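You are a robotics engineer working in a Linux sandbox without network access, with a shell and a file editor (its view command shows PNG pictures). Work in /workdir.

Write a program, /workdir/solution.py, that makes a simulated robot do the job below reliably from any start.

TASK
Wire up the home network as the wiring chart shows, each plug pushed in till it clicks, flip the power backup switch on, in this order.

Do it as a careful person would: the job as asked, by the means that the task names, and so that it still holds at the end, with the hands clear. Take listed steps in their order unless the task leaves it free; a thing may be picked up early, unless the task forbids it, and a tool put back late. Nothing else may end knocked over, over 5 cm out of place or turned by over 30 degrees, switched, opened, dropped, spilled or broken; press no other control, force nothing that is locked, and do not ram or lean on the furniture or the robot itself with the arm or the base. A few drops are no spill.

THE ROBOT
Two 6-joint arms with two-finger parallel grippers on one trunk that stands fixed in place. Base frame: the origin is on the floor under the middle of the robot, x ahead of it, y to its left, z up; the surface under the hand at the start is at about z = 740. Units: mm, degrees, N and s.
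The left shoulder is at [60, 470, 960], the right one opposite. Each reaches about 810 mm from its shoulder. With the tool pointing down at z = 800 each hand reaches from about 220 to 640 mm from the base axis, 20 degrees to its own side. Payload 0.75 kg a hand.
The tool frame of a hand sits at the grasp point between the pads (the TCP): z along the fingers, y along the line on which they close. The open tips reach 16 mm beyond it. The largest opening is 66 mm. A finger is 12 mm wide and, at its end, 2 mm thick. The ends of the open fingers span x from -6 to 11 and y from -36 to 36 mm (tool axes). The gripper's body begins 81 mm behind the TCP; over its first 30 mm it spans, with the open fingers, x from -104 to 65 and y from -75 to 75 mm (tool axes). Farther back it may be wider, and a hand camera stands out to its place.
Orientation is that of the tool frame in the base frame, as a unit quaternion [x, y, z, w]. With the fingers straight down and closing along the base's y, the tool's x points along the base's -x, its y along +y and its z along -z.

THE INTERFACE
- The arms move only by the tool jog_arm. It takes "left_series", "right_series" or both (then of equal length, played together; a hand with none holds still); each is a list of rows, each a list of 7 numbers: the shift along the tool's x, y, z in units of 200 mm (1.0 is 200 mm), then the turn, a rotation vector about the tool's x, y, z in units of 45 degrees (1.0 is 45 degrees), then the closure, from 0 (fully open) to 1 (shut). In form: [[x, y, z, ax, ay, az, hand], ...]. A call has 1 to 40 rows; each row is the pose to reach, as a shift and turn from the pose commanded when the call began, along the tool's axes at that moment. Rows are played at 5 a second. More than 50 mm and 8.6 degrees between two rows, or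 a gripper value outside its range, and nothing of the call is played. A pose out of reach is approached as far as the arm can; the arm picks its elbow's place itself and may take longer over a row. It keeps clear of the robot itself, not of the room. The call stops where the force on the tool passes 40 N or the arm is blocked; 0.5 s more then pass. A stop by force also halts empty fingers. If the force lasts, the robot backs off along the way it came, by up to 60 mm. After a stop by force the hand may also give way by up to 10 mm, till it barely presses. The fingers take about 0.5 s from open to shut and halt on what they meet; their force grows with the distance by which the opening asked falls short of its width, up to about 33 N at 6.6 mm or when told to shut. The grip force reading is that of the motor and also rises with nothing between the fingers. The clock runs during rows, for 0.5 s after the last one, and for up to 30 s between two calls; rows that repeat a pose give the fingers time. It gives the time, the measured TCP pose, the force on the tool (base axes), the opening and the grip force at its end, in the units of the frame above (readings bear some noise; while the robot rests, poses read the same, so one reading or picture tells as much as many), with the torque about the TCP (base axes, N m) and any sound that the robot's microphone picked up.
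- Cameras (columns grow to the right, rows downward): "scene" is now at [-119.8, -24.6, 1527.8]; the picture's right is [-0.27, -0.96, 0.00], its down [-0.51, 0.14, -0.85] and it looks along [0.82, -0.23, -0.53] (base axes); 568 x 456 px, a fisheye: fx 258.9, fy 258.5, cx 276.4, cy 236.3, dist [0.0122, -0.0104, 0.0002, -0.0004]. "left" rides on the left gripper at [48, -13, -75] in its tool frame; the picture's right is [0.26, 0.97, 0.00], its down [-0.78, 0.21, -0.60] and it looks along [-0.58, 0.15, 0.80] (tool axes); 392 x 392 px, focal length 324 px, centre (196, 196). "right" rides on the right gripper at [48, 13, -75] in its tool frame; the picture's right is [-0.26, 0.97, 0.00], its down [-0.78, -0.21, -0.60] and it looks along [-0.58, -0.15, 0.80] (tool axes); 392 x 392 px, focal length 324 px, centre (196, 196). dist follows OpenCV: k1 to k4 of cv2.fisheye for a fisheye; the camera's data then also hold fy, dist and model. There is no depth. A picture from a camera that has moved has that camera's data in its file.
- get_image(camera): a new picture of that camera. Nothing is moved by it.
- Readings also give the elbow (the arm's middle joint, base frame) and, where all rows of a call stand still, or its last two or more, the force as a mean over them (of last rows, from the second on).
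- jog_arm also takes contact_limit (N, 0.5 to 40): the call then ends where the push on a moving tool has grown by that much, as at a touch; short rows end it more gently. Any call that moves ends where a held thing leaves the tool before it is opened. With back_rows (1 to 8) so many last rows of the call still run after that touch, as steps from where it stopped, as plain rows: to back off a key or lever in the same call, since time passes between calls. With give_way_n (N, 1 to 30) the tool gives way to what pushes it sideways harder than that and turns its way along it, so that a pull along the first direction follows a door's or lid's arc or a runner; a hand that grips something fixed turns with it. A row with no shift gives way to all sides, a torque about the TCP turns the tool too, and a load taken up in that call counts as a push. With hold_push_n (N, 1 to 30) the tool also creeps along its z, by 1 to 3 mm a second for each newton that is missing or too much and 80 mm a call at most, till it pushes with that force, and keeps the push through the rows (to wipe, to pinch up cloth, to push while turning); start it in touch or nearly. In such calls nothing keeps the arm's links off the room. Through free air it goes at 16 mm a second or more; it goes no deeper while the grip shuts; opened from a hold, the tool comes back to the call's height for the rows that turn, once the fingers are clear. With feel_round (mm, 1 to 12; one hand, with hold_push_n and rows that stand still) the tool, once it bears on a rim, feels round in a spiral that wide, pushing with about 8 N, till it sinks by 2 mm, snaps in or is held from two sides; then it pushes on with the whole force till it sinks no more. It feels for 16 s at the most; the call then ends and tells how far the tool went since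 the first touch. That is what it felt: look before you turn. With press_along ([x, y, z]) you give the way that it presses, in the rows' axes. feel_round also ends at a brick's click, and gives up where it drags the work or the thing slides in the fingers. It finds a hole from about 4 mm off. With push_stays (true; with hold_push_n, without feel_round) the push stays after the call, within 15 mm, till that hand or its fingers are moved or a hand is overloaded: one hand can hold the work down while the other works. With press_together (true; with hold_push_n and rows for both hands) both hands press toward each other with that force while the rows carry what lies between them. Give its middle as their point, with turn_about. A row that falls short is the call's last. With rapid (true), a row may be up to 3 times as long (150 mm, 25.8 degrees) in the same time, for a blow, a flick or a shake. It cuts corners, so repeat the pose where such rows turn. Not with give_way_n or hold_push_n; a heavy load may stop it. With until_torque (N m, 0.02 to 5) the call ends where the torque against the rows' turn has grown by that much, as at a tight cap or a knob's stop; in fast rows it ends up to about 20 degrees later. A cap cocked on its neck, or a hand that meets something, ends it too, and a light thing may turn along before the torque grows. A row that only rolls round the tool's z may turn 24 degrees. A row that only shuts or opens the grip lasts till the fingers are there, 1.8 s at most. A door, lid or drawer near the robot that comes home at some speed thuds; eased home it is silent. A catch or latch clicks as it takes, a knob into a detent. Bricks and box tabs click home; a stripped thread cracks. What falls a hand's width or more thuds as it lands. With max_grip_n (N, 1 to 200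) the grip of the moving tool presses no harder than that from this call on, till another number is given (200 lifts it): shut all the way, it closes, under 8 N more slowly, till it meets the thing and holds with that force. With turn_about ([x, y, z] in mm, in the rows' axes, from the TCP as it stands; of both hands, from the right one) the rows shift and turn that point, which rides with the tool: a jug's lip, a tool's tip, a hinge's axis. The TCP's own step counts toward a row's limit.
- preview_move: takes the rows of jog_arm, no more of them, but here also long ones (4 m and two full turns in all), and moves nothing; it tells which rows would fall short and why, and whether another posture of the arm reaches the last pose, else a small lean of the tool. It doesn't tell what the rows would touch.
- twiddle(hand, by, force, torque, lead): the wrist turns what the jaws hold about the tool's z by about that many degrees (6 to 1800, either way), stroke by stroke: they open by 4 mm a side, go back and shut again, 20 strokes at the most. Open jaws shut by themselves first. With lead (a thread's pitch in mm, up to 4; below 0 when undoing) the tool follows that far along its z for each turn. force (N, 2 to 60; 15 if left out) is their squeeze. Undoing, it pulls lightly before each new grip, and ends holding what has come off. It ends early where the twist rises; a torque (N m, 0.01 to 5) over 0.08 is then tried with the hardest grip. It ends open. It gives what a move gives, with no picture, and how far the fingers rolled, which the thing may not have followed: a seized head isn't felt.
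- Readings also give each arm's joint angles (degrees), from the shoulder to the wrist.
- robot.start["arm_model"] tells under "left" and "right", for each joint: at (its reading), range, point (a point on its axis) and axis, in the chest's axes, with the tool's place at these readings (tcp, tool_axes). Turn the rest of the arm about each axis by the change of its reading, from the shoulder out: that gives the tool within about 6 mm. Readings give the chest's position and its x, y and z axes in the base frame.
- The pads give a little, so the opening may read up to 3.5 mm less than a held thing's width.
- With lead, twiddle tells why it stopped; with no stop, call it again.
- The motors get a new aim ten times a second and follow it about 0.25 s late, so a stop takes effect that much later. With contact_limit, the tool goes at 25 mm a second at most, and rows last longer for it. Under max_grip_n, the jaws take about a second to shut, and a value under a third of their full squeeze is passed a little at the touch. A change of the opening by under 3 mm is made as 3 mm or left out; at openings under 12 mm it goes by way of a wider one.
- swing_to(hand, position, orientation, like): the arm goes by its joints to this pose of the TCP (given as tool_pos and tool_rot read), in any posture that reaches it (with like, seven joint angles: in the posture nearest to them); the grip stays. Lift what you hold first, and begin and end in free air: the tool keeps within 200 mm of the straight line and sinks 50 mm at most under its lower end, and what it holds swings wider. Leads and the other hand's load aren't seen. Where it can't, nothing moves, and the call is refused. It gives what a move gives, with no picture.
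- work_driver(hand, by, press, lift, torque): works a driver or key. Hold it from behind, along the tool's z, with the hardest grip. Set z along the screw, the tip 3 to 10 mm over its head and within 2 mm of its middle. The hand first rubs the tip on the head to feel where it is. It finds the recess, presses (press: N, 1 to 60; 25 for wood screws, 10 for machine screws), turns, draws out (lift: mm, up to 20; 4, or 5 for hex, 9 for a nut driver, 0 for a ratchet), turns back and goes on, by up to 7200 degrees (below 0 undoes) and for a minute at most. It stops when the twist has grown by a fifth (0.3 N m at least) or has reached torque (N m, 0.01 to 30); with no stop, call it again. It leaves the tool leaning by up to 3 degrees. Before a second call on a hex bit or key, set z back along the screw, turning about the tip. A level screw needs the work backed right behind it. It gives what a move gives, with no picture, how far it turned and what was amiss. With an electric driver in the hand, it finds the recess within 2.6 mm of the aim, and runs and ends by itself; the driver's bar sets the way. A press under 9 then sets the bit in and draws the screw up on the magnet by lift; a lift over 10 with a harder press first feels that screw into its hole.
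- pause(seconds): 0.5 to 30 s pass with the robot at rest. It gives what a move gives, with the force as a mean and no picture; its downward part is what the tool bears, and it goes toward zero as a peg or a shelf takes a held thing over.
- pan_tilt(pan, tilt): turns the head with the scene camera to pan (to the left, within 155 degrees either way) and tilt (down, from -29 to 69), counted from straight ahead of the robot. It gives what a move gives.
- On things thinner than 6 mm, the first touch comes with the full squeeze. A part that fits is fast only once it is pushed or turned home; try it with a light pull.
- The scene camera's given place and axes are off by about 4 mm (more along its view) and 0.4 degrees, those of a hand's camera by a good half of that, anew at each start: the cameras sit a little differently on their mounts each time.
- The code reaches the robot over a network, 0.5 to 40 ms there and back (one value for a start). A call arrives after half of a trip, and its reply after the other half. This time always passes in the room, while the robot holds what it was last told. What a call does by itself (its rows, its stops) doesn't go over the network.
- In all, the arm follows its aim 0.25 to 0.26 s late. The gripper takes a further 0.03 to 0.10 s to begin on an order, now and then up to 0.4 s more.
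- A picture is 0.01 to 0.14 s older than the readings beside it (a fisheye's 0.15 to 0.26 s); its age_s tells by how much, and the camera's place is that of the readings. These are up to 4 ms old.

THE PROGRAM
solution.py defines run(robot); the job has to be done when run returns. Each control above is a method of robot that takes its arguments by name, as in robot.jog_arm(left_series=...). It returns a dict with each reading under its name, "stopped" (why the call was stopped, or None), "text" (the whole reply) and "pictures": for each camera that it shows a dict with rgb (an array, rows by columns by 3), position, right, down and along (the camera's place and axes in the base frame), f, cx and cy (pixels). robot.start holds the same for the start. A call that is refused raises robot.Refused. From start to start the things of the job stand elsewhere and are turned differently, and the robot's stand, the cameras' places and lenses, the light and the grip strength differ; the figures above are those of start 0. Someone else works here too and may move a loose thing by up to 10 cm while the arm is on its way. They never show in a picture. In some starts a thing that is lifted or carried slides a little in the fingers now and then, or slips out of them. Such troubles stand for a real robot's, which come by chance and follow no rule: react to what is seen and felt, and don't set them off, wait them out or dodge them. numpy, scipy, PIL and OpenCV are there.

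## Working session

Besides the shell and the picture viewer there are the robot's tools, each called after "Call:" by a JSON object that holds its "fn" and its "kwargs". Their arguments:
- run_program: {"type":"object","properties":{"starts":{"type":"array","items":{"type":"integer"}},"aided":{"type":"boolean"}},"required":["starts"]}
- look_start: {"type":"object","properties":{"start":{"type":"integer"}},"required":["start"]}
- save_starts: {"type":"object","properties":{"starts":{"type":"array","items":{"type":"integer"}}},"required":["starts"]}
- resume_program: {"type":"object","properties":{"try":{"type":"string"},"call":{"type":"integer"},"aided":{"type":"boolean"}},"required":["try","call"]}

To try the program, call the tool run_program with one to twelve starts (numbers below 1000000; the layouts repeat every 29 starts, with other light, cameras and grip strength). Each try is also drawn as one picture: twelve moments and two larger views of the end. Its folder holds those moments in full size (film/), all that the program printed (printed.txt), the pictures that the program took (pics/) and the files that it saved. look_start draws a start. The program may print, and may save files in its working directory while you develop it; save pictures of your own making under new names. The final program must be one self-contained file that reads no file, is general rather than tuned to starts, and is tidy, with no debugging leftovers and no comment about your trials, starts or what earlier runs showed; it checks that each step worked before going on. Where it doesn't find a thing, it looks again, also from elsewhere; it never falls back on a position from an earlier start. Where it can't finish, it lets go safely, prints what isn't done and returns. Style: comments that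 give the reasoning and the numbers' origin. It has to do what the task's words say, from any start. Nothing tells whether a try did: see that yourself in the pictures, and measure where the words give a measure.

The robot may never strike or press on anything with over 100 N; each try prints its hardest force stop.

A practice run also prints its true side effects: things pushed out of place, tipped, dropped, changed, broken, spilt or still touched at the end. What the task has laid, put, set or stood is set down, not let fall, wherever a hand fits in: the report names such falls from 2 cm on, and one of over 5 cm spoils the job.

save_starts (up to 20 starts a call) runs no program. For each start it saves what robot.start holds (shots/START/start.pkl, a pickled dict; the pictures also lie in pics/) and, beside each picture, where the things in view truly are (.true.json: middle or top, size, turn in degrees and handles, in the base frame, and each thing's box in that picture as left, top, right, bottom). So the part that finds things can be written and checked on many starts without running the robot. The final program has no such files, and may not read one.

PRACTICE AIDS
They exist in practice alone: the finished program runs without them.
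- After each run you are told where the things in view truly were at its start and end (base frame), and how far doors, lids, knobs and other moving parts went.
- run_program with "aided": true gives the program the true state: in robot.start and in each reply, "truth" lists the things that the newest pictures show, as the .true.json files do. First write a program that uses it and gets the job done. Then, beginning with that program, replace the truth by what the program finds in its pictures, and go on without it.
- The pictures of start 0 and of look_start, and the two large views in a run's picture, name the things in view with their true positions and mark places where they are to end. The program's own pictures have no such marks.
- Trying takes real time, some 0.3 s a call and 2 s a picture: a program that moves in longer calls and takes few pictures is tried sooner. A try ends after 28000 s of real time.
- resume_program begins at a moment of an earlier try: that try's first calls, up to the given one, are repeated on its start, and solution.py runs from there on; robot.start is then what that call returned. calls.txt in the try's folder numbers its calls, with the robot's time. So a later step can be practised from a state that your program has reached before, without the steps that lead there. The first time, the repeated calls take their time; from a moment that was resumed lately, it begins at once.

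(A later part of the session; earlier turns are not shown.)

```bash
cd /workdir; cat src/p4_plan.py; cat src/p0_head.py
```

```text
# ------------------------------------------------------------------------------------------------
# Planning grasps
# ------------------------------------------------------------------------------------------------
# At a pitch of 22 the fingers' front edges are upright and stay clear of a device's front; at 42
# the back of the hand is still 15 mm over the cables.  The more pitch, the farther the reach; near
# the shoulder it takes less, or the wrist would be straight.
PITCHES = (22, 26, 30, 34, 38, 42, 14)
HANGING = {'dc': 360, 'jack': 420}      # held this high, a lead's other end is off the table
# A way to take a plug.  With no socket it serves only to lay the plug down in a better place.
Grasp = namedtuple('Grasp', 'cost arm tool opening socket')


def home(socket):
    """The pose of a plug that is pushed home: its body touches the device."""
    return pose((-BODY / 2, SOCKET_Y[socket], SOCKET_Z))


def outward(colour, socket):
    """1 for the left one of a lead's two sockets, -1 for the right one."""
    return 1 if socket == CHART[colour][1] else -1


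def landing(end, side):
    """Where a lead's free end comes to lie when the other one has been taken to y = end."""
    return np.array([-200, end - 190 * side])


def keyed(colour):
    return CHART[colour][0] in ('net', 'usb')


def hold(colour, pitch, along=0.0):
    """The tool in the frame of a plug, with the fingertips 1.2 mm over the plug's underside."""
    tips = apply(tool_pose((0, 0, 0), 0, pitch), FINGER[2:4])
    return tool_pose((along - tips[:, 0].mean(), 0,
                      1.2 - shape_of(colour).height / 2 - tips[:, 2].min()), 0, pitch)


def lowest_tip(tool, opening):
    return min(apply(tool, finger_outline(opening, side)[1:4])[:, 2].min() for side in (-1, 1))


def roll_of(plug):
    return np.degrees(np.arctan2(plug[2, 1], plug[2, 2]))


def hand_points(opening):
    """Points on the fingers and on the gripper's body, in tool axes, from the description."""
    fingers = [lattice(np.linspace(-2 - 35 * t, TIP_BACK + 19.5 * t, 3),
                       np.outer([-1, 1], opening / 2 + np.array([0, 2.1 + 40 * t])).ravel(),
                       [TIP_Z - (TIP_Z + 81) * t]) for t in np.linspace(0, 1, 14)]
    body = lattice(np.linspace(-104, 68, 9), np.linspace(-75, 75, 9), [-78, -111])
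    return np.vstack(fingers + [body])


def obstacles(sockets):
    """Boxes (low and high corner) that the hand keeps out of, given the sockets that hold plugs."""
    boxes = [[(0, d.y - d.width / 2, 0), (d.depth, d.y + d.width / 2, BOARD + d.height + 3)]
             for d in DEVICES.values()]
    boxes += [[(4, -438, 0), (115, 338, BOARD)],
              [(85, -90, 0), (115, 90, 135)],           # the router's aerials
              [(135, -999, 0), (999, 999, 400)],        # the chart behind the row
              [(-400, 465, 0), (135, 999, 65)]]         # other people's things to the left
    boxes += [[(-BODY - SLEEVE, SOCKET_Y[s] - 8, SOCKET_Z - 7), (0, SOCKET_Y[s] + 8, SOCKET_Z + 7)]
              for s in sockets]
    return np.array(boxes, float)


def collides(tool, opening, boxes, margin=2.0):
    points = apply(tool, hand_points(opening))[:, None]
    return bool(((points > boxes[:, 0] - margin) & (points < boxes[:, 1] + margin)).all(-1).any())


def finger_places(sighting):
    """Where the fingers may come down: cost, place along the plug, height, room left and right."""
    places = []
    for along in (0, -3, 3, -6, 6, -9):
        under = (ALONG >= along - 10) & (ALONG <= along + 7)    # a finger's length at cable height
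        room = sighting.room[:, under].min(1)
        cost = abs(along) / 20 + 6 * sighting.covered[under].any() + sighting.covered.any()
        if room.min() >= 4:     # enough for the tip, whose slanted back then pushes a cable away
            places.append((cost + max(0, 9 - room.min()) / 4, along, 1.2, np.clip(room - 2, 2, 8)))
        places.append((cost + 3 - room.min() / 10, along, CABLE + .7, np.array([5, 5])))
    return places


def tool_at(sighting, pitch, along, low, room):
    """The tool's pose and opening for taking a plug, with the fingertips `low` over the table."""
    shape, roll = shape_of(sighting.colour), roll_of(sighting.pose)
    # The fingers right a plug that is rolled by 20 degrees but jam on its corners from 30 on, so
    # the hand leans by the rest; at 40 degrees the gripper's body comes down to the cables.
    lean = np.sign(roll) * np.clip(abs(roll) - 18, 0, 40)
    rest = np.radians(abs(roll - lean))
    room = np.minimum(room, max(4, 8 - abs(lean) / 2))
    opening = shape.width * np.cos(rest) + (shape.height - 2 * shape.rounding) * np.sin(rest) + room.sum()
    frame = sighting.pose @ pose(axes=turn(x=lean - roll)) @ pose((0, (room[0] - room[1]) / 2, 0))
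    tool = frame @ hold(sighting.colour, pitch, along)
    return pose(frame[:3, 2] / frame[2, 2] * max(0, low - lowest_tip(tool, opening))) @ tool, opening


# ------------------------------------------------------------------------------------------------
# Planning to drag a lead
# ------------------------------------------------------------------------------------------------
# A loose lead lies as a U.  Pinched at its bend and dragged, it follows like a trailer.
# A Drag holds the bend's places, how far the U has turned at each, and how far it is pushed together.
Drag = namedtuple('Drag', 'places turns squeeze')
EDGE = -330                     # the bend stays on the table, whose near edge is at -348


def on_plan(image, places, outside=0.0):
    """A map of the table, read at an array of places."""
    return sample(image.astype(np.float32), (np.atleast_2d(places) - PLAN[0, 0])[None, :, ::-1], outside)[0]


def widened(mask, by):
    return cv2.distanceTransform(np.uint8(mask < .5), cv2.DIST_L2, 3) <= by


def under_loop(colour):
    """The part of the table that a lead hangs over when both its ends are plugged in."""
    left, right = (SOCKET_Y[socket] for socket in CHART[colour][1:])
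    # Finished loops reach 165 to 195 mm out from the row, and bulge to a width of 90 mm at least.
    size = (190, max(45, (left - right) / 2))
    inside = ((np.abs(PLAN - [0, (left + right) / 2]) / size) ** 2.5).sum(-1) < 1
    # Near the row the cables are high, where the fingers are 30 mm wider than at their tips.
    return inside | (PLAN[..., 0] > -100) & (PLAN[..., 1] < left + 35) & (PLAN[..., 1] > right - 35)


def cable_behind(trace, plug):
    """Places 5 mm apart along the first 150 mm of a plug's cable, and its direction at each.

    Where another lead hides the cable, it is taken to run straight on.
    """
    places, yaws = [apply(plug, (-BODY / 2 - SLEEVE, 0, 0))[:2]], [heading(plug) + 180]
    bends = np.arange(-30, 31, 5)
    for _ in range(30):
        ways = toward(yaws[-1] + bends)
        probes = places[-1] + ways[:, None] * np.arange(3, 19, 2)[:, None]
        seen = on_plan(trace, probes.reshape(-1, 2)).reshape(len(bends), -1).mean(1)
        best = np.argmax(seen - np.abs(bends) / 150)
        places.append(places[-1] + 5 * ways[best])
        yaws.append(yaws[-1] + .7 * bends[best])
    count = 1 + np.flatnonzero(np.r_[True, on_plan(trace, places)[1:] > .5])[-1]
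    return np.array(places[:count]), np.array(yaws[:count])


def drags(bend, front):
    """Ways to drag a U by its bend: back along its length, and then to either side."""
    length = np.linalg.norm(front - bend)
    ahead = (front - bend) / length
    for x, aside in lattice(EDGE + np.array([0, 25, 50, 80]), np.arange(-330, 331, 30), [0])[:, :2]:
        corner = bend - ahead * max(0, bend[0] - x) / max(.7, ahead[0])
        places = np.vstack([np.linspace(bend, corner, 8)[:-1], np.linspace(corner, (x, corner[1] + aside), 25)])
        turns, squeeze, trailing = [], 0, front
        for place in places:
            way = trailing - place
            squeeze = max(squeeze, length - np.linalg.norm(way))
            trailing = place + way * min(1, length / np.linalg.norm(way))
            turns.append(np.degrees(np.arctan2(way @ [-ahead[1], ahead[0]], way @ ahead)))
        yield Drag(places, np.array(turns), squeeze)


def dragged(points, drag, k=-1):
    """Where points of the U are at a step of the drag."""
    return drag.places[k] + (points - drag.places[0]) @ turn(z=drag.turns[k])[:2, :2].T


def pinch(place, yaw, pitch, lean):
    """The tool with its fingertips on the table at a place, leaning toward the row by `lean`."""
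    tool = pose(axes=turn(y=lean)) @ tool_pose((0, 0, 0), yaw, pitch)
    lowest = min(apply(tool, FINGER[2:4]), key=lambda corner: corner[2])
    return pose((*place, 0) - lowest) @ tool
"""Wire up the home network as its chart shows, then switch the power backup on.

The arms' readings are off by several degrees, while a socket leaves about a millimetre of play.
So the row of devices serves as the measuring rod: every hand picture that shows it tells where
that camera truly is, and from many such pictures each arm learns its own joint offsets.  Plugs
are found by colour, measured again in the fingers, lined up with their sockets and pushed home.

Lengths are in mm, angles in degrees unless said otherwise, poses are 4 x 4 matrices.  All work is
done in the row frame: its origin is on the table under the middle of the router's front, x points
into the sockets, y to the left and z up.
"""
from collections import Counter, namedtuple
from copy import copy
from functools import cache
from itertools import islice, product, takewhile

import cv2
import numpy as np
from scipy.spatial.transform import Rotation

cv2.setNumThreads(1)

# ------------------------------------------------------------------------------------------------
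# The things of the job.  Their sizes were measured by triangulation in hand pictures; where the
# row stands and where the leads lie is found anew in the pictures.
# ------------------------------------------------------------------------------------------------
TABLE_Z = 740.0                 # the table top in the base frame, from the robot's description
BOARD = 18.0                    # thickness of the board that carries the devices
SOCKET_Z = 40.0                 # all sockets are at this height above the table

# Middle, size, grey of case and print, then the print: on top (word, mm behind the front, height,
# width) and on the front (word, y of the socket under it, its kind, height, width).
Device = namedtuple('Device', 'y width depth height grey ink top front')
DEVICES = {
    'modem': Device(280, 100, 90, 45, .80, .10, [('MODEM', 26.5, 13.9, 75.2)],
                    [('LAN', 24, 'net', 8.9, 24.6), ('9V', -24, 'dc', 8.7, 14.7)]),
    'power backup': Device(160, 110, 100, 52, .15, .80,
                           [('POWER', 33.4, 12.6, 65.9), ('BACKUP', 14.2, 12.6, 74.4)],
                           [('9V', 25, 'dc', 8.7, 14.7), ('12V', -25, 'dc', 8.9, 21.6)]),
    'router': Device(0, 180, 110, 45, .85, .10, [('ROUTER', 32.3, 22.8, 137.6)],
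                     [('12V', 66, 'dc', 8.9, 21.6), ('WAN', 22, 'net', 8.2, 28.6),
                      ('LAN 1', -22, 'net', 7.9, 33.7), ('LAN 2', -66, 'net', 7.9, 33.7)]),
    'mini computer': Device(-175, 140, 120, 52, .35, .85,
                            [('MINI', 39.2, 13.6, 37.8), ('COMPUTER', 18.2, 13.4, 108.6)],
                            [('LAN', 44, 'net', 8.9, 24.6), ('USB', 0, 'usb', 8.65, 24.8),
                             ('AUDIO', -44, 'jack', 7.6, 34.5)]),
    'desktop disk': Device(-300, 80, 120, 48, .28, .85,
                           [('DESKTOP', 35.5, 9.35, 61.5), ('DISK', 21.3, 9.3, 30.2)],
                           [('USB', 0, 'usb', 8.65, 24.8)]),
    'desk speaker': Device(-392.5, 75, 80, 100, .28, .85,
                           [('DESK', 25.6, 9.1, 32.5), ('SPEAKER', 12.5, 9.0, 57.4)],
                           [('IN', 0, 'jack', 9.2, 11.2)]),
}
HOLES = {'net': (12.9, 9.1), 'usb': (13.0, 5.5), 'dc': (6.5, 6.5), 'jack': (4.5, 4.5)}
SOCKET_Y = {(name, word): d.y + y for name, d in DEVICES.items() for word, y, *_ in d.front}

# The wiring chart: each lead's colour, its kind of plug and the two sockets that it joins.  It
# sets no order.  A finished lead hangs over the loose ones, which then have to be dragged out and
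# may roll over; so on each half of the row the plugs that have an upper side come first.
CHART = {
    'yellow': ('net', ('modem', 'LAN'), ('router', 'WAN')),
    'black': ('dc', ('power backup', '12V'), ('router', '12V')),
    'orange': ('dc', ('modem', '9V'), ('power backup', '9V')),
    'blue': ('net', ('router', 'LAN 1'), ('mini computer', 'LAN')),
    'purple': ('usb', ('mini computer', 'USB'), ('desktop disk', 'USB')),
    'green': ('jack', ('mini computer', 'AUDIO'), ('desk speaker', 'IN')),
}


class Setback(Exception):
    """A step didn't work; the job goes on from a new look."""


# A picture that shows too little for a fit is a setback like any other.
TROUBLES = (Setback, ValueError, IndexError, cv2.error)


# ------------------------------------------------------------------------------------------------
# Poses and pictures
# ------------------------------------------------------------------------------------------------
FOCAL, PIXELS = 324.2, 392      # the hand cameras
CENTRE = (PIXELS - 1) / 2


def pose(place=(0, 0, 0), axes=np.eye(3)):
    T = np.eye(4)
    T[:3, :3], T[:3, 3] = axes, place
    return T


def turn(x=0.0, y=0.0, z=0.0):
    """The rotation with this rotation vector."""
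    return cv2.Rodrigues(np.radians([x, y, z], dtype=float))[0]


def rotation_vector(axes):
    return Rotation.from_matrix(axes).as_rotvec(degrees=True)


def inverse(T):
    return pose(-T[:3, :3].T @ T[:3, 3], T[:3, :3].T)


def apply(T, points):
    return np.asarray(points, float) @ T[:3, :3].T + T[:3, 3]


def difference(A, B):
    """The shift and the turn that take pose B to pose A, in the axes that both are given in."""
    return np.r_[A[:3, 3] - B[:3, 3], rotation_vector(A[:3, :3] @ B[:3, :3].T)]


def moved(T, step):
    """Pose T shifted by step[:3] and turned about its own origin by step[3:]."""
    return pose(T[:3, 3] + step[:3], turn(*step[3:]) @ T[:3, :3])


def tool_pose(place, yaw=0.0, pitch=0.0):
    """Fingers down and closing along y, then pitched to point forward, then turned about z."""
    return pose(place, turn(z=yaw) @ turn(y=-pitch) @ np.diag([-1.0, 1.0, -1.0]))


def heading(T):
    """The direction in which a plug points, seen from above."""
    return np.degrees(np.arctan2(T[1, 0], T[0, 0]))


def toward(yaw):
    return np.stack([np.cos(np.radians(yaw)), np.sin(np.radians(yaw))], -1)


def wrapped(angle):
    return (angle + 180) % 360 - 180


def project(camera, points):
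    """Pixels of points in a hand camera whose axes are right, down and along."""
    q = (np.asarray(points, float) - camera[:3, 3]) @ camera[:3, :3]
    return FOCAL * q[..., :2] / np.maximum(q[..., 2:], 1.0) + CENTRE


def rays(camera, pixels):
    flat = (np.asarray(pixels, float) - CENTRE) / FOCAL
    return np.concatenate([flat, np.ones_like(flat[..., :1])], -1) @ camera[:3, :3].T


def sample(image, pixels, outside=0.0):
    """Values of an image at a 2-D array of fractional pixels."""
    return cv2.remap(image, np.asarray(pixels, np.float32), None, cv2.INTER_LINEAR,
                     borderMode=cv2.BORDER_CONSTANT, borderValue=(outside,) * 4)


def grey(rgb):
    return cv2.cvtColor(rgb, cv2.COLOR_RGB2GRAY).astype(np.float32) / 255


def fill(mask, pixels, value=1):
    cv2.fillPoly(mask, [np.round(np.clip(pixels, -4000, 4000) * 4).astype(np.int32)], value,
                 shift=2)


def robust_fit(residuals, start, prior, sigma, scales):
    """Gauss-Newton on residuals(x) with outliers damped and x held near the prior.

    There is one round for each of the scales: residuals well over it count as outliers.
    """
    x = np.array(start, float)
    stiffness = np.diag(1 / np.square(sigma))
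    for scale in scales:
        error = residuals(x)
        slope = np.column_stack([(residuals(x + d) - error) / .01 for d in .01 * np.eye(len(x))])
        weighted = slope.T / (scale ** 2 + error ** 2)
        x -= np.linalg.solve(weighted @ slope + stiffness,
                             weighted @ error + stiffness @ (x - prior))
    return x
```

```bash
cd /workdir; cat src/p2_arm.py; cat j1.py; cat build.sh ed.py
```

```text
# ------------------------------------------------------------------------------------------------
# The arms
# ------------------------------------------------------------------------------------------------
FULL_OPENING = 66.0
TIP_Z, TIP_BACK = 16.3, 7.5     # the fingertips' end and its rear corner, in tool axes
# A finger's outline as its camera sees it (tool x, distance outward from the pad, tool z), fitted
# to pictures at several openings: up the outer edge, the tip's three corners, up the inner edge.
FINGER = np.array([[11.9, 11.6, -5.5], [TIP_BACK, 2.1, TIP_Z], [TIP_BACK, 0, TIP_Z],
                   [-2.0, 0, TIP_Z - .2], [-19.0, 4.7, -30.5]])
# How far each joint trails its command through friction, from fits of command against reading.
# At the shoulder that is 8 mm of tool height, so every reversal has to take up this slack first.
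SLACK = np.array([.13, 1.0, .22, .15, .2, .1])
STIFFNESS = np.array([4.3, 4.5, 5.0, .9, 2.7, .5])   # N m per degree, from pressing on the table
WRIST_REACH = 585               # shoulder to wrist; the arm is straight, and limp, at 606
NEAREST = 200                   # from 175 on, the hand meets the arm's own foot
# The robot keeps its gripper clear of its trunk.  By preview_move, these points of the gripper's
# body have to stay ahead of x = 186 in the base frame; the joints' slack adds 5 mm to that.
TRUNK_X = 191
GRIPPER = [(x, y, z) for x, y in ((45, 0), (0, 75), (0, -75), (-104, 0)) for z in (-81, -111)]


def finger_outline(opening, side):
    return FINGER * [1, side, 1] + [0, side * opening / 2, 0]


class Arm:
    """One arm.  Its poses are true ones, in the row frame, as far as they have been learned."""

    def __init__(self, robot, hand, row):
        self.robot, self.hand = robot, hand
        self.side = 1 if hand == 'left' else -1
        model = robot.start['arm_model'][hand]
        self.moving = [0, 1, 3, 4, 5, 6]        # the third of the seven joints is fixed
        chest = np.array(robot.start['chest position'])
        self.zero = np.array(model['at'])[self.moving]
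        self.limits = np.array(model['range'])[self.moving]
        self.points = np.array(model['point'])[self.moving] + chest
        axes = np.array(model['axis'])[self.moving]
        self.axes = axes / np.linalg.norm(axes, axis=1)[:, None]
        self.zero_pose = pose(np.array(model['tcp']) + chest,
                              Rotation.from_matrix(np.transpose(model['tool_axes'])).as_matrix())
        # The camera in the tool frame, from the robot's description.
        s = self.side
        self.drawn_mount = pose((48, -13 * s, -75), Rotation.from_matrix(np.transpose(
            [[.255 * s, .967, 0], [-.7756, .204 * s, -.5975], [-.5775, .153 * s, .802]])).as_matrix())
        self.finger_mount = self.drawn_mount
        self.mount_known = False
        self.row = row
        self.fixes = []
        self.adopt(np.zeros(15))
        self.lag = np.zeros(6)
        self.closure = 0.0
        self.heard = ''                         # the sounds since someone last emptied this
        self.read(robot.start)

    # ---- kinematics

    def chain(self, angles):
        """Tool poses, joint axes and points on them in the base frame, for rows of joint angles."""
        turns = np.radians(np.atleast_2d(angles) - self.zero)
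        R, t = np.tile(np.eye(3), (len(turns), 1, 1)), np.zeros((len(turns), 3))
        axes, points = [], []
        for axis, point, angle in zip(self.axes, self.points, turns.T[:, :, None, None]):
            axes.append(R @ axis)
            points.append(R @ point + t)
            K = np.cross(np.eye(3), axis)
            R = R @ (np.eye(3) + np.sin(angle) * K + (1 - np.cos(angle)) * K @ K)
            t = points[-1] - R @ point
        T = np.tile(np.eye(4), (len(turns), 1, 1))
        T[:, :3, :3], T[:, :3, 3] = R, t
        return T @ self.zero_pose, np.stack(axes, 1), np.stack(points, 1)

    def joints_for(self, target, angles, free=6):
        """The joint angles nearest to the given ones that put the tool at a base-frame pose.

        If only the first three joints are free, they put it at that pose's place.
        """
        lever = np.repeat([1, 3.5], 3)          # a degree counts as its arc at the 200 mm hand
        for _ in range(25):
            (T,), (axes,), (points,) = self.chain(angles)
            error = (difference(target, T) * lever)[:free]
            if np.abs(error).max() < .02:
                break
            slope = np.c_[np.radians(np.cross(axes, T[:3, 3] - points)), axes] * lever
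            slope = slope[:free, :free]
            step = np.linalg.solve(slope @ slope.T + .002 * np.eye(free), slope @ error)
            angles = angles + np.pad(step, (0, 6 - free)) / max(1, np.abs(step).max() / 20)
        return angles

    def readings_for(self, target, angles, free=6):
        target = inverse(self.frame) @ target
        return self.joints_for(target, angles + self.offsets, free) - self.offsets

    def stretch(self, target):
        """The distance from shoulder to wrist with the tool at the target."""
        return np.linalg.norm(apply(target, (0, 0, -200)) - apply(self.frame, self.points[1]))

    def bearing(self, target):
        """The direction from the shoulder to the wrist, seen from above."""
        way = apply(target, (0, 0, -200)) - apply(self.frame, self.points[1])
        return np.degrees(np.arctan2(way[1], way[0]))

    def yaw(self, target):
        """The hand's heading, counted the way round that the wrist can turn to it."""
        return self.bearing(target) + wrapped(heading(target) + 180 - self.bearing(target))

    def posture(self, target):
        """The joint angles for a pose, of the wrist's two postures the one that is bent forward."""
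        inward = -self.side * self.bearing(target)
        guess = np.array([inward, 0, 80, 0, 95, inward + self.side * self.yaw(target)])
        angles = self.readings_for(target, guess)
        if angles[4] + self.offsets[4] < 0:
            angles[3:] = angles[3] + 180, -angles[4] - 2 * self.offsets[4], angles[5] + 180
        return wrapped(angles)

    def within_limits(self, angles):
        return np.all((angles > self.limits[:, 0] + 4) & (angles < self.limits[:, 1] - 4))

    def reaches(self, target, stretch=WRIST_REACH):
        if not NEAREST < self.stretch(target) < stretch:
            return False
        angles = self.posture(target)
        # The hand's bend from the forearm.  To pitch up beyond the straight wrist, the forearm has
        # to roll round that singular posture, and it needs some degrees to the side for that.
        roll = np.radians(angles[3])
        down, aside = (angles[4] + self.offsets[4]) * np.array([np.cos(roll), abs(np.sin(roll))])
        return ((down > 6 or aside > max(6, -down)) and self.within_limits(angles)
                and apply(self.chain(angles)[0][0], GRIPPER)[:, 0].min() > TRUNK_X)

    def path(self, target, step):
        """Joint angles along the straight line to the target, at most `step` mm apart.

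        Where the wrist would straighten or meet a stop on the way, its joints turn evenly instead.
        """
        start = self.tool
        way = difference(target, start)
        count = int(max(np.linalg.norm(way[:3]) / step, np.linalg.norm(way[3:]) / 4.5)) + 1
        poses = [moved(start, way * share) for share in np.arange(1, count + 1) / count]
        path = [self.angles]
        for T in poses:
            path.append(self.readings_for(T, path[-1]))
        if all(angles[4] + self.offsets[4] > 4 and self.within_limits(angles) for angles in path[1:]):
            return path
        guesses = np.linspace(self.angles, self.posture(target), count + 1)[1:]
        return path[:1] + [self.readings_for(T, guess, 3) for T, guess in zip(poses, guesses)]

    def read(self, reply):
        # The pose is given more finely than the joint angles, so these are worked out from it.
        self.angles = self.joints_for(
            pose(reply[self.hand + '_tool_pos'],
                 Rotation.from_quat(reply[self.hand + '_tool_rot']).as_matrix()),
            np.array(reply[self.hand + '_joint angles'])[self.moving])
        self.opening = reply[self.hand + '_grip_width']
        self.support = reply[self.hand + '_force'][2]

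    @property
    def tool(self):
        return self.frame @ self.chain(self.angles + self.offsets)[0][0]

    @property
    def camera(self):
        return self.tool @ self.mount

    # ---- learning where the hand truly is

    def adopt(self, errors):
        """Takes on six joint offsets, the base's shift and turn, and the camera's turn."""
        self.errors, self.offsets = errors, errors[:6]
        shoulder = pose(self.points[1])
        self.frame = moved(inverse(self.row) @ shoulder, errors[6:12]) @ inverse(shoulder)
        self.mount = pose(axes=turn(*errors[12:])) @ self.finger_mount

    def learn(self, fix):
        """Fits the arm's errors to all camera fixes so far."""
        # Single fixes scatter by 0.4 mm and 0.1 degrees more than their patches account for.
        spread = np.linalg.inv(fix.information + 1e-4 * np.eye(6)) + np.diag(np.repeat([.4, .1], 3) ** 2)
        self.fixes.append((self.angles, fix.camera, np.linalg.cholesky(np.linalg.inv(spread)).T))
        angles, seen, weights = (np.array(column) for column in zip(*self.fixes))

        def residuals(errors):
            self.adopt(errors)
            T = self.frame @ self.chain(angles + self.offsets)[0] @ self.mount
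            miss = np.c_[T[:, :3, 3] - seen[:, :3, 3],
                         rotation_vector(T[:, :3, :3] @ seen[:, :3, :3].transpose(0, 2, 1))]
            return np.einsum('nij,nj->ni', weights, miss).ravel()

        # Expected sizes: the wrist's joints are off the most; the scene camera gave the row's place
        # within about 10 mm and a degree; the table's height is known.
        sigma = [1, 1, 1, 3, 3, 3, 12, 12, 3, .7, .7, 1.2, .3, .3, .3]
        scales = (200, 50, 12, 3, 2) if len(self.fixes) < 12 else (4, 2)
        self.adopt(robust_fit(residuals, self.errors, np.zeros(15), sigma, scales))

    def measure_mount(self, pictures):
        """Finds the camera's place on the hand from the dark fingers in (picture, opening) pairs."""
        along = np.linspace(.08, .92, 16)[:, None]

        def edges(opening, mount):
            """Pixels on the fingers' two long edges and the tip's, with normals pointing out."""
            pixels, normals = [], []
            for side in (-1, 1):
                corners = finger_outline(opening, side)
                for k, shares in ((0, along), (2, along[4:12:2]), (3, along)):
                    line = project(mount, corners[k] + shares * (corners[k + 1] - corners[k]))
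                    way = (line[-1] - line[0]) / np.linalg.norm(line[-1] - line[0])
                    pixels.append(line)
                    normals.append(np.tile([-way[1] * side, way[0] * side], (len(line), 1)))
            return np.vstack(pixels), np.vstack(normals)

        shift = np.zeros(6)
        for reach in (28, 14, 7, 3):            # pixels; a mount 5 mm off shifts the tips by 18
            marks = []
            for rgb, opening in pictures:
                pixels, normals = edges(opening, moved(self.drawn_mount, shift))
                steps = np.arange(-reach - 2, reach + 2.1, .5)
                profile = sample(cv2.GaussianBlur(grey(rgb), (0, 0), .6),
                                 pixels[:, None] + steps[:, None] * normals[:, None], np.nan)
                rise = np.nan_to_num(profile[:, 4:] - profile[:, :-4])
                contrast = np.nan_to_num(rise / (profile[:, :-4] + .1))
                near = np.abs(np.arange(rise.shape[1]) - contrast.argmax(1)[:, None]) <= 3
                weight = np.clip(rise, 0, None) * near + 1e-9
                marks.append((pixels + normals * (weight @ steps[2:-2] / weight.sum(1))[:, None],
                              normals, contrast.max(1) > .5))

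            def residuals(x):
                return np.concatenate([
                    ((edges(opening, moved(self.drawn_mount, x))[0] - at) * normals).sum(1)[clear]
                    for (_, opening), (at, normals, clear) in zip(pictures, marks)])

            shift = robust_fit(residuals, shift, np.zeros(6), [1, 1, 1, .08, .08, .08],
                               (reach / 2, reach / 4, reach / 8))
        self.finger_mount = moved(self.drawn_mount, shift)
        self.mount_known = True
        self.adopt(self.errors)

    def unhidden(self, margin=3):
        """The pixels that the fingers don't cover."""
        covered = np.zeros((PIXELS, PIXELS), np.uint8)
        for side in (-1, 1):
            p = project(self.mount, finger_outline(self.opening, side))
            outer, inner = (b + 900 * (a - b) / np.linalg.norm(a - b)
                            for a, b in ((p[0], p[1]), (p[4], p[3])))
            fill(covered, np.vstack([outer, p[1:4], inner, outer + inner - p[2]]))
        margin = margin if self.mount_known else 20
        return cv2.dilate(covered, np.ones((2 * margin + 1,) * 2)) == 0

    def picture(self):
        return self.call('get_image', camera=self.hand)['pictures'][self.hand]['rgb']

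    def orient(self, rgb, usable):
        """Learns from the row in a picture just taken.  Returns the Fix, or None."""
        practised = len(self.fixes) >= 5
        # Before anything is learned the camera may be off by 6 degrees and 15 mm: 50 pixels.
        doubt, reach = ((1.0, .3), 9) if practised else ((8, 4), 55)
        fix = locate_camera(rgb, usable, self.camera, doubt, reach)
        if fix is not None and fix.count >= (6 if practised else 25):
            self.learn(fix)
        return fix

    # ---- moving

    def call(self, control, **arguments):
        try:
            reply = getattr(self.robot, control)(**arguments)
        except self.robot.Refused as refusal:
            raise Setback(f'the robot refused a call: {refusal}') from refusal
        self.heard += str(reply.get('heard') or '')
        return reply

    def jog(self, rows, **options):
        """Plays rows; tells whether the call ran to its end."""
        reply = self.call('jog_arm', **{self.hand + '_series': rows}, **options)
        self.read(reply)
        if reply['stopped']:                    # a stop sets the command to the reading
            self.lag = np.zeros(6)
        return not reply['stopped']

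    def command(self, angles):
        """Plays rows of commanded joint angles; the command so far is the reading plus the lag."""
        rows = np.vstack([self.angles + self.lag, angles])
        while True:     # a row may be 50 mm and 8.6 degrees long, and turn a joint by 30 degrees
            T = self.chain(rows)[0]
            steps = np.array([difference(after, before) for before, after in zip(T, T[1:])])
            long = np.flatnonzero((np.linalg.norm(steps.reshape(-1, 2, 3), axis=2) > (45, 8)).any(1)
                                  | (np.abs(np.diff(rows, axis=0)).max(1) > 15))
            if not len(long):
                break
            rows = np.insert(rows, long + 1, (rows[long] + rows[long + 1]) / 2, axis=0)
        return all(self.jog([[*step[:3, 3] / 200, *rotation_vector(step[:3, :3]) / 45, self.closure]
                             for step in inverse(T[first]) @ T[first + 1:first + 41]])
                   for first in range(0, len(T) - 1, 40))

    def move(self, target, step=22.0):
        """Goes to the target on a straight line, by at most `step` mm in a row."""
        path, lag, rows = self.path(target, step), self.lag, []
        for before, angles in zip(path, path[1:]):
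            # A joint that is to stay within a few hundredths of a degree is left where it is.
            turns = np.abs(angles - before) > .03 / (len(path) - 1)
            lag = np.where(turns, SLACK * np.sign(angles - before), lag)
            if not rows and np.abs(lag - self.lag).max() > .2:
                rows.append(before + lag)
            rows.append(angles + lag)
        began = self.angles
        if not self.command(rows + rows[-1:]):
            raise Setback(f'the {self.hand} hand was stopped on its way')
        # A joint that has truly moved trails by its whole slack, the others by what is left over.
        turned = (np.abs(self.angles - began) > .3) & (np.abs(lag) == SLACK)
        self.lag = np.where(turned, lag, np.clip(rows[-1] - self.angles, -SLACK, SLACK))
        if np.linalg.norm(difference(target, self.tool)) > 20:      # twice what the slack explains
            raise Setback(f'the {self.hand} hand fell short of its aim')

    def travel(self, target, height=110):
        """Goes up till the TCP is at least that high, across, and down to the target."""
        start, end = (pose((0, 0, max(0, height - T[2, 3]))) @ T for T in (self.tool, target))
        way = [start, end]
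        if abs(self.yaw(end) - self.yaw(start)) > 120:  # the short way round may meet a stop
            way.insert(1, tool_pose((start[:3, 3] + end[:3, 3]) / 2,
                                    (self.yaw(start) + self.yaw(end)) / 2, 10))
        for T in way:
            if np.linalg.norm(difference(T, self.tool)) > 6:
                self.move(T)
        if target[2, 3] < height:
            self.move(target)

    def aim(self, angles):
        """Commands these joint angles as they are, and gives the arm time to get there."""
        done = self.command([(self.angles + self.lag + angles) / 2, angles, angles])
        if done:
            self.lag = angles - self.angles
        return done

    def nudge(self, step):
        """Adds a small shift and turn to the command as it stands, so joints keep their slack."""
        return self.aim(self.readings_for(moved(self.tool, step), self.angles) + self.lag)

    def press(self, target, slack, force, point):
        """Aims at the target while pushing with a force (N) at a point.

        A blocked tool that is merely told to go on pushes sideways half as hard as ahead, because
        the joints differ in stiffness.  So force is asked for as the joint torques that make it.
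        """
        _, (axes,), (points,) = self.chain(self.angles + self.offsets)
        levers = np.cross(axes, apply(inverse(self.frame), point) - points)
        torques = levers @ (self.frame[:3, :3].T @ force) / 1000
        return self.aim(self.readings_for(target, self.angles) + slack + torques / STIFFNESS)

    def grip(self, opening):
        self.closure = 1 - min(1, opening / FULL_OPENING)
        self.jog([[0, 0, 0, 0, 0, 0, self.closure]] * 3)

import sys
def ypr(P): return Rotation.from_matrix(P[:3,:3]).as_euler('ZYX',degrees=True).round().astype(int)
Base=Job
FILM=False
ONLY=tuple(CHART)
class Job(Base):
    def __init__(s,r): Base.__init__(s,r);s.out=open('trace.txt','w')
    def say(s,*a): print(f"[{len(s.robot.log)-1}]",*a,file=s.out,flush=True)
    def err(s,col,P):
        r=[r for n,k,r in s.robot.log if n=='get_image'][-1];c=apply(P,((shape_of(col).nose-10)/2,0,0))
        T=[t for t in r.get('truth',[]) if t['name'].startswith(col) and t['name'].endswith('plug') and np.linalg.norm(t['centre']-ORIGIN-c)<25]
        if not T: return None
        t=min(T,key=lambda t:np.linalg.norm(t['centre']-ORIGIN-c));return np.r_[turn(z=-heading(P))@(c-(t['centre']-ORIGIN)),ypr(P)[1]-(90-t['tilt'])].round(1)
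    def observe(s,*a,**k):
        v=Base.observe(s,*a,**k);a=s.active;r=s.robot.log[-1][2]
        s.robot.notes.append(dict(call=len(s.robot.log)-1,tag=sys._getframe(1).f_code.co_name,hand=a.hand,rgb=r['pictures'][a.hand]['rgb'],camera=a.camera,tool=a.tool,mount=a.mount,free=v.known,opening=a.opening,truth=r.get('truth'),origin=ORIGIN,held=s.held and tuple(s.held),seated=dict(s.seated)))
        return v
    def plan_grasp(s,plug,k,arms=None):
        g=Base.plan_grasp(s,plug,k,arms)
        if arms: s.say('  lies',ypr(plug.pose),'err',s.err(plug.colour,plug.pose),g and (g.socket,round(g.opening)))
        return g
    def found(s): s.say('  found',[(p.colour[:3],*p.pose[:2,3].round().astype(int).tolist()) for p in s.loose])
    def survey(s): s.say('SWEEP 0');Base.survey(s);s.found()
    def sweep(s,col,c): s.say('SWEEP',col,c);Base.sweep(s,col,c);s.found()
    def draw_out(s,col,avoid):
        s.plan=None;n=len(s.robot.log)
        try: r=Base.draw_out(s,col,avoid)
        except Setback as e: s.say('DRAG',col,'SETBACK',e);raise
        if r: s.say(f'DRAG {col} from call {n}',s.plan[0].hand,'off' if avoid.any() else '',[(*T[:2,3].round().astype(int).tolist(),round(s.plan[0].yaw(T))) for T in (s.plan[1][0],s.plan[1][1],s.plan[1][-1])],'->',[(*p.pose[:2,3].round().astype(int).tolist(),round(heading(p.pose))) for p in s.sighted(col)])
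        return r
    def drag(s,*a):
        try: return Base.drag(s,*a)
        except Setback as e: s.say('DRAG  SETBACK',e);raise
    def pull(s,col,pulls):
        n=len(s.robot.log);s.plan=None;was=[(*p.pose[:2,3].round().astype(int).tolist(),round(heading(p.pose))) for p in s.sighted(col)];r=Base.pull(s,col,pulls)
        s.say(f'DRAG {pulls.__name__} {col} from call {n}',was,s.plan and [T[:2,3].round().astype(int).tolist() for T in s.plan[1]],'->',[(*p.pose[:2,3].round().astype(int).tolist(),round(heading(p.pose))) for p in s.sighted(col)]);return r
    def plan_pull(s,*a): s.plan=Base.plan_pull(s,*a);return s.plan
    def lift_out(s):
        a=s.active;M=a.move;n=[]
        def move(T,*k,**kw):
            M(T,*k,**kw);P=T@s.held[1]
            n.append((*P[:2,3].round().astype(int).tolist(),*ypr(P)[:2].tolist()))
            if FILM and P[2,3]>70: cv2.imwrite(f'lift_{len(s.robot.log):04}.png',s.robot.get_image(camera='scene')['pictures']['scene']['rgb'][...,::-1])
        a.move=move
        try: r=Base.lift_out(s)
        finally: del a.move
        s.say('  lay LIFT',*n[-2:],r.round());return r
    def wire(s,c):
        if c in ONLY: Base.wire(s,c)
    def plan_drag(s,*a): s.plan=Base.plan_drag(s,*a);return s.plan
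    def take(s,plug,k,g):
        s.say('TAKE',plug.colour,plug.pose[:2,3].round(),f'yaw {heading(plug.pose):.0f} cost {g.cost:.1f} x{s.socket_for(plug)[1]:.1f} {g.arm.hand} p{np.degrees(np.arccos(-g.tool[2,2])):.0f}',g.socket and SOCKET_Y[g.socket],'room',plug.room.min(1),'cov',plug.covered.sum(),'end',3-len(s.open_sockets(plug.colour)))
        try: return Base.take(s,plug,k,g)
        except Setback as e: s.say('  SETBACK',e);raise
    def check_grip(s):
        try: Base.check_grip(s)
        finally:
            if s.holding(): s.say(f'  held w{s.active.opening:.1f} d',difference(inverse(s.held.gripped)@s.held[1],pose())[[0,1,2,4,5]].round(1),'err',s.err(s.held[0],s.active.tool@s.held[1]))
    def plug_in(s):
        try: return Base.plug_in(s)
        except Setback as e: s.say('  SETBACK',e);raise
    def push(s,*a):
        a0=s.active;P=a0.press;log=[]
        def press(t,sl,f,p): log.append((f[0],ypr(t@s.held[1])[1]));return P(t,sl,f,p)
        a0.press=press
        try: r=Base.push(s,*a)
        finally: del a0.press
        s.say('  push',r[0],a[0],r[1] if r[1] is None else r[1].round(1),f"x {(s.active.tool@s.held[1])[0,3]+14:.1f}",*( [f'F{max(log)[0]:.0f}',f'tilt{log[-1][1]}'] if log else []));return r
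    def lay_down(s,spot):
        s.say('  lay',spot[:2,3],round(heading(spot)));return Base.lay_down(s,spot)
    def inspect(s):
        global fit_seated
        F=fit_seated;log=[]
        def f(c,v,p):
            r=F(c,v,p);log.append(f'{c[:2]}{r[0][0,3]+14:.1f}/{r[1]:.2f}');return r
        fit_seated=f;pop=s.popped()
        try: Base.inspect(s)
        finally: fit_seated=F;s.say('CHECK','pop' if pop else '',*log,len(s.seated))
    def switch_is_on(s):
        r=Base.switch_is_on(s);s.say('SWITCH',r,s.active.heard[-20:]);return r
run=wrap(run)
#!/bin/bash
cd /workdir; cat src/p*.py > core.py
if [ -n "$1" ]; then cat core.py dev.py $1 > solution.py; else cp core.py solution.py; fi
def sub(f,a,b):
    s=open(f).read();assert s.count(a)==1,(f,a,s.count(a));open(f,'w').write(s.replace(a,b))
def between(f,a,b,new):
    s=open(f).read();i=s.index(a);j=s.index(b,i);open(f,'w').write(s[:i]+new+s[j:])
P0,P1,P2,P3,P4,P5=['src/'+n+'.py' for n in 'p0_head p1_row p2_arm p3_plugs p4_plan p5_job'.split()]
```

```bash
cd /workdir; cat src/p3_plugs.py
```

```text
# ------------------------------------------------------------------------------------------------
# Seeing plugs and leads
# ------------------------------------------------------------------------------------------------
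# A plug is a rounded box with a metal nose in front and a tapered sleeve behind.  Its frame sits in
# the middle of the box, with x toward the nose.  Sizes come from silhouettes in close pictures.
Shape = namedtuple('Shape', 'width height rounding nose')
SHAPES = {'net': Shape(14, 13, 1.5, 13), 'usb': Shape(16, 10.4, 1.5, 9),
          'dc': Shape(11.4, 11.4, 2.7, 10), 'jack': Shape(10, 10, 2.6, 14)}
BODY, SLEEVE, CABLE = 28.0, 10.0, 4.5
# Each colour relative to the wood, in the plane of log(red / green) and log(blue / green): the
# sector that it falls in (degrees) and how far out it lies.  Shade moves a pixel little in there.
TINTS = {'yellow': (-120, -68, .75), 'orange': (-68, 25, .58), 'purple': (35, 98, .93),
         'blue': (98, 160, 1.15), 'green': (160, 240, .92)}
GREY = np.float32([-.17, .34])  # where black plastic and bare metal lie in that plane
PLAN = np.stack(np.mgrid[-342:10, -455:465], -1)        # the table before the row, mm by mm
ALONG = np.arange(-22, 27, 2)   # stations along a plug at which its surroundings are noted

# A loose plug: the free room to its left and right, and whether a cable lies over it, by station.
Sighting = namedtuple('Sighting', 'colour pose room covered view')


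def shape_of(colour):
    return SHAPES[CHART[colour][0]]


def ramp(value, low, high):
    return np.clip((value - low) / (high - low), 0, 1)


def lattice(xs, ys, zs):
    return np.stack(np.meshgrid(xs, ys, zs, indexing='ij'), -1).reshape(-1, 3).astype(float)


def plan_at(height):
    return np.dstack([PLAN, np.full(PLAN.shape[:2], height)])


@cache
def solids(colour):
    """Point clouds whose convex hulls are a plug's body, sleeve and nose."""
    shape = shape_of(colour)
    ball = lattice(*[[-1, -.45, -.01, .01, .45, 1]] * 3)
    ball = ball[np.abs(ball).max(1) == 1]
    core = np.array([BODY, shape.width, shape.height]) / 2 - shape.rounding
    body = np.sign(ball) * core + shape.rounding * ball / np.linalg.norm(ball, axis=1)[:, None]
    around = np.linspace(0, 2 * np.pi, 24, endpoint=False)
    sleeve = [np.c_[x + 0 * around, radius * np.cos(around), radius * np.sin(around)]
              for x, radius in ((-BODY / 2, 4.2), (-BODY / 2 - SLEEVE, 2.8))]
    y, z = np.divide(HOLES[CHART[colour][0]], 2)
    return body, np.vstack(sleeve), lattice([BODY / 2, BODY / 2 + shape.nose], [-y, y], [-z, z])


def silhouette(camera, colour, plug, margin):
    """The pixels that a plug covers, and those within a margin of them."""
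    mask = np.zeros((PIXELS, PIXELS), np.uint8)
    for part in solids(colour):
        points = apply(plug, part)
        if apply(inverse(camera), points)[:, 2].min() > 10:
            fill(mask, cv2.convexHull(project(camera, points).astype(np.float32))[:, 0])
    return cv2.dilate(mask, np.ones((2 * margin + 1,) * 2)) > 0


def outside_by(pixels, cloud):
    """How far pixels lie outside the convex hull of a cloud of pixels (inside: below zero)."""
    hull = cloud[cv2.convexHull(cloud.astype(np.float32), returnPoints=False)[:, 0]]
    edge = np.roll(hull, -1, 0) - hull
    normal = edge[:, ::-1] * [1, -1] / (np.linalg.norm(edge, axis=1)[:, None] + 1e-9)
    return (pixels @ normal.T - (cloud @ normal.T).max(0)).max(1)


class View:
    """A hand picture with its camera's pose, sorted into the leads' colours.

    Only the known pixels count: those not hidden by the fingers or by plugs in their sockets.
    """

    def __init__(self, rgb, camera, known, holding=False):
        self.camera, self.known, self.holding = camera, known, holding
        way = PIXEL_RAYS @ camera[:3, :3].T
        spot = camera[:3, 3] + way * (camera[2, 3] / np.maximum(-way[..., 2:], 1e-3))
        # The wood reaches from the table's near edge to the board and to the next bench.
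        self.table = known & (spot[..., 0] > -342) & (spot[..., 0] < 2) & (spot[..., 1] > -455)
        smooth = cv2.GaussianBlur(rgb.astype(np.float32), (0, 0), .7) + 8     # 8 tames dark noise
        wood = np.median(smooth[self.table if self.table.sum() > 2000 else known], 0)
        light = np.log(smooth / wood)
        tint = light[..., ::2] - light[..., 1:2]
        hue = (np.degrees(np.arctan2(tint[..., 1], tint[..., 0])) + 120) % 360 - 120
        depth = np.hypot(tint[..., 0], tint[..., 1])
        self.share = {colour: ramp(depth / full, .1, .9) * ramp(hue, low - 6, low + 6)
                      * ramp(hue, high + 6, high - 6) for colour, (low, high, full) in TINTS.items()}
        coloured = np.max(list(self.share.values()), 0)
        # Black plastic may be glossy and shaded wood dark, so black is told by its lack of the
        # wood's warmth.  The wood's own is found by closing over anything narrower than 24 mm.
        warmth = np.exp(light[..., ::2] - GREY) @ np.float32([1, -1])
        size = int(np.clip(24 * FOCAL / camera[2, 3], 15, 91)) | 1
        around = cv2.morphologyEx(cv2.blur(warmth * (known & (coloured < .3)), (3, 3)),
                                  cv2.MORPH_CLOSE, np.ones((size, size)))
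        self.share['black'] = (ramp(warmth / np.maximum(around, .05), .85, -.05)
                               * ramp(cv2.dilate(coloured, None), .8, .55)
                               * ramp(light[..., 1], .05, -.2))     # metal is brighter than wood
        # From near, the shade beside a cable is half black; from afar, so is a black cable.
        black = np.interp(camera[2, 3], (180, 280), (.75, .45))
        self.lead = {colour: share > (black if colour == 'black' else .5)
                     for colour, share in self.share.items()}

    def foreign(self, colour, margin=2):
        """Pixels of other leads, which may lie over a plug of this colour."""
        others = np.max([self.share[name] for name in TINTS if name != colour], 0)
        return cv2.dilate((others > .6).astype(np.uint8), np.ones((2 * margin + 1,) * 2)) > 0

    def usable(self, colour):
        """The pixels that tell where a plug is; only a held one is seen against the devices."""
        return (self.known if self.holding else self.table) & ~self.foreign(colour)

    def at(self, image, points):
        """An image of this view, read where a 2-D array of points in the row frame appears."""
        return sample(image.astype(np.float32), project(self.camera, points))

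    def shows(self, plug):
        """Whether a plug lying there would be in full view, and from steep enough above."""
        way = plug[:3, 3] - self.camera[:3, 3]
        extent = apply(plug, lattice(np.arange(-28, 23, 4), [-9, 0, 9], [0]))
        return self.at(self.known, extent[None]).mean() > .9 and np.hypot(*way[:2]) < -1.7 * way[2]

    def scale(self, plug):
        """Pixels per mm at a plug."""
        return FOCAL / np.linalg.norm(plug[:3, 3] - self.camera[:3, 3])

    def outside(self, pixels, plug, *parts):
        return np.min([outside_by(pixels, project(self.camera, apply(plug, part)))
                       for part in parts], 0)

    def near_body(self, pixels, colour, plug, margin):
        """The pixels around a plug's body; the far end of the sleeve, where the cable goes on,
        is left out."""
        body, _, nose = solids(colour)
        scale = self.scale(plug)
        pixels = pixels[np.abs(pixels - project(self.camera, plug[:3, 3])).max(1) < 32 * scale]
        near = self.outside(pixels, plug, np.vstack([body, (-BODY / 2 - 4, 0, 0)])) < margin * scale
        if colour == 'black':           # the metal nose may look black as well
            near &= self.outside(pixels, plug, nose + [3, 0, 0]) > .5 * scale
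        return pixels[near]

    def outline(self, colour):
        """The places between pixels at which a colour ends, other than behind something."""
        share, known = self.share[colour], self.usable(colour)
        edges = []
        for s, k, order in ((share, known, 1), (share.T, known.T, -1)):
            row, column = np.nonzero(((s[:, 1:] > .5) != (s[:, :-1] > .5)) & k[:, 1:] & k[:, :-1])
            a, b = s[row, column], s[row, column + 1]
            edges.append(np.c_[column + (.5 - a) / (b - a), row][:, ::order])
        return np.vstack(edges)

    def agreement(self, colour, plug):
        """How well a plug in this pose agrees with the picture, from 0 to 1."""
        pixels = self.near_body(np.argwhere(self.usable(colour)[::2, ::2])[:, ::-1] * 2, colour, plug, 3)
        model = self.outside(pixels, plug, *solids(colour)[:2]) < 0
        seen = self.share[colour][pixels[:, 1], pixels[:, 0]] > .5
        # At least 160 square mm of it have to show; a pixel here stands for four.
        return (model & seen).sum() / max((model | seen).sum(), 40 * self.scale(plug) ** 2)

    def loose_plugs(self, colour):
        """The plugs of a colour that lie on the table."""
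        shape = shape_of(colour)
        signs = (2 * ramp(self.share[colour], .35, .6) - 1) * self.usable(colour)
        plan = self.at(signs, plan_at(shape.height / 2))
        # Only a plug is 7 mm wide; there its pattern is tried in all directions: the colour on
        # the body and behind it, none of it beside the body and ahead of it.
        spots = np.argwhere(cv2.blur(plan, (7, 7))[::2, ::2] > .7)[:2000] * 2
        if not len(spots):
            return []
        w = shape.width / 2
        zones = [(np.arange(-12, 13, 2), np.linspace(1.5 - w, w - 1.5, 4), .4),
                 (np.arange(-32, -15, 2), [-1, 1], .15), (np.arange(20, 33, 2), [-3, 0, 3], -.25),
                 (np.arange(-22, 12, 4), [-w - 4, w + 4], -.2)]
        pattern = np.vstack([lattice(xs, ys, [weight / len(xs) / len(ys)]) for xs, ys, weight in zones])
        yaws = np.arange(-180, 180, 10)
        scores = np.array([sample(plan, (spots[:, None] + pattern[:, :2] @ turn(z=yaw)[:2, :2].T)
                                  [..., ::-1]) @ pattern[:, 2] for yaw in yaws])
        fits, found = [], []
        while scores.max() > .5 and len(fits) < 12:
            k, n = np.unravel_index(scores.argmax(), scores.shape)
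            guess = pose((*PLAN[tuple(spots[n])], 0), turn(z=yaws[k]))
            plug, agreement = fit_lying(colour, [self], guess, lean=2)
            fits.append((agreement + scores[k, n] / 2, agreement, plug))
            scores[np.ix_(np.cos(np.radians(yaws - yaws[k])) > 0,
                          np.linalg.norm(spots - spots[n], axis=1) < 12)] = 0
        spine = lattice(np.arange(-14, 15, 2), [0], [0])
        for _, agreement, plug in sorted(fits, key=lambda fit: -fit[0]):
            if agreement > .7 and all(np.linalg.norm(apply(inverse(other) @ plug, spine) / [17, 7, 99],
                                                     axis=1).min() > 1 for other in found):
                found.append(plug)
        return [self.sighting(colour, plug) for plug in found if self.shows(plug)]

    def sighting(self, colour, plug):
        shape = shape_of(colour)
        others = (np.any(list(self.lead.values()), 0) & self.table
                  & ~silhouette(self.camera, colour, plug, 2))
        flat = pose((*plug[:2, 3], 0), turn(z=heading(plug)))
        away = np.arange(15)
        room = []
        for side in (1, -1):
            flank = apply(flat, lattice(ALONG, side * (shape.width / 2 + away), [CABLE / 2]))
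            taken = self.at(others, flank.reshape(len(ALONG), -1, 3)) > .5
            taken = taken[:, 1:] & taken[:, :-1]        # anything thinner is a rim of shadow
            room.append(np.where(taken.any(1), taken.argmax(1), away[-1]))
        top = lattice(np.minimum(ALONG, BODY / 2 + shape.nose - 2), [-3, 0, 3], [shape.height + 1])
        # Sleeve and nose are thin, so a cable that passes under them shows right beside them.
        top[np.abs(top[:, 0]) > BODY / 2] *= (1, 0, .65)
        top = apply(flat, top).reshape(len(ALONG), -1, 3)
        covered = self.at(self.foreign(colour, 0), top).max(1) > .5
        if colour != 'black':           # near the nose, black can't be told from its metal
            covered |= (self.at(self.lead['black'], top).max(1) > .5) & (ALONG < BODY / 2 - 3)
        return Sighting(colour, plug, np.array(room), covered, self)


def fit_plug(colour, views, place, prior, sigma, reach=3.0):
    """Fits the numbers that place() makes a pose of to a plug's outline in some views.

    The prior may be up to `reach` mm off.  Returns the pose and its agreement with the pictures.
    """
    parts, outlines = solids(colour)[:2], [view.outline(colour) for view in views]
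    # Blur and shade swell or shrink an outline by about half a pixel; that is fitted along.
    x = prior = np.r_[prior, np.zeros(len(views))]
    sigma = np.r_[sigma, np.full(len(views), .5)]
    coarse = np.array([1, .7, .5, .35]) * reach * views[-1].scale(place(*x[:6]))
    for margin, scales in ((reach + 4, coarse), (4, (1.5, 1, .7, .7))):
        near = [view.near_body(outline, colour, place(*x[:6]), margin)
                for view, outline in zip(views, outlines)]

        def residuals(x):
            return np.concatenate([view.outside(pixels, place(*x[:6]), *parts) - swell
                                   for view, pixels, swell in zip(views, near, x[6:])])

        # Neighbouring points of an outline share their errors: all together count as some 30.
        weight = np.sqrt(30 * len(views) / (sum(map(len, near)) + 1))
        x = robust_fit(residuals, x, prior, sigma * weight, scales)
    plug = place(*x[:6])
    return plug, np.mean([view.agreement(colour, plug) for view in views])


def fit_lying(colour, views, guess, lean, roll=0.0):
    """Fits a loose plug.  Its cable may hold it tilted by about `lean`, and rolled by twice that."""
    def resting(x, y, lift, roll, tilt, yaw):
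        axes = turn(z=yaw) @ turn(y=tilt) @ turn(x=roll)
        lowest = (np.vstack(solids(colour)) @ axes[2]).min()
        return pose((x, y, max(lift, lift / 10) - lowest), axes)     # it can't sink into the table

    return fit_plug(colour, views, resting, (*guess[:2, 3], 0, roll, 0, heading(guess)),
                    (5, 5, lean / 8, 2 * lean, lean, 10))


def fit_held(colour, view, plug, doubt=1.5):
    """Fits a plug in the fingers.  One picture tells little about its distance, so that is kept."""
    sight = apply(inverse(plug), view.camera[:3, 3])
    axes = turn(y=np.degrees(np.arctan2(sight[0], sight[2])))
    return fit_plug(colour, [view], lambda *x: plug @ pose(axes @ x[:3], turn(*x[3:])), np.zeros(6),
                    (doubt, .5, doubt / 10, .5, doubt, 1.5), 2 * doubt)


def fit_seated(colour, view, plug):
    """Fits a plug that sticks in a socket, where it can only have come out along its length."""
    # A glossy device mirrors the plug and makes it look longer, so its front end is left out.
    front, view = np.zeros((PIXELS, PIXELS), np.uint8), copy(view)
    fill(front, project(view.camera, apply(plug, [(7, -25, 0), (7, 25, 0), (50, 25, 0), (50, -25, 0)])))
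    view.known = view.known & (front == 0)
    return fit_plug(colour, [view], lambda *x: plug @ pose(x[:3], turn(*x[3:])), np.zeros(6),
                    (6, 1, .3, 1, 1, 1), 5)
```

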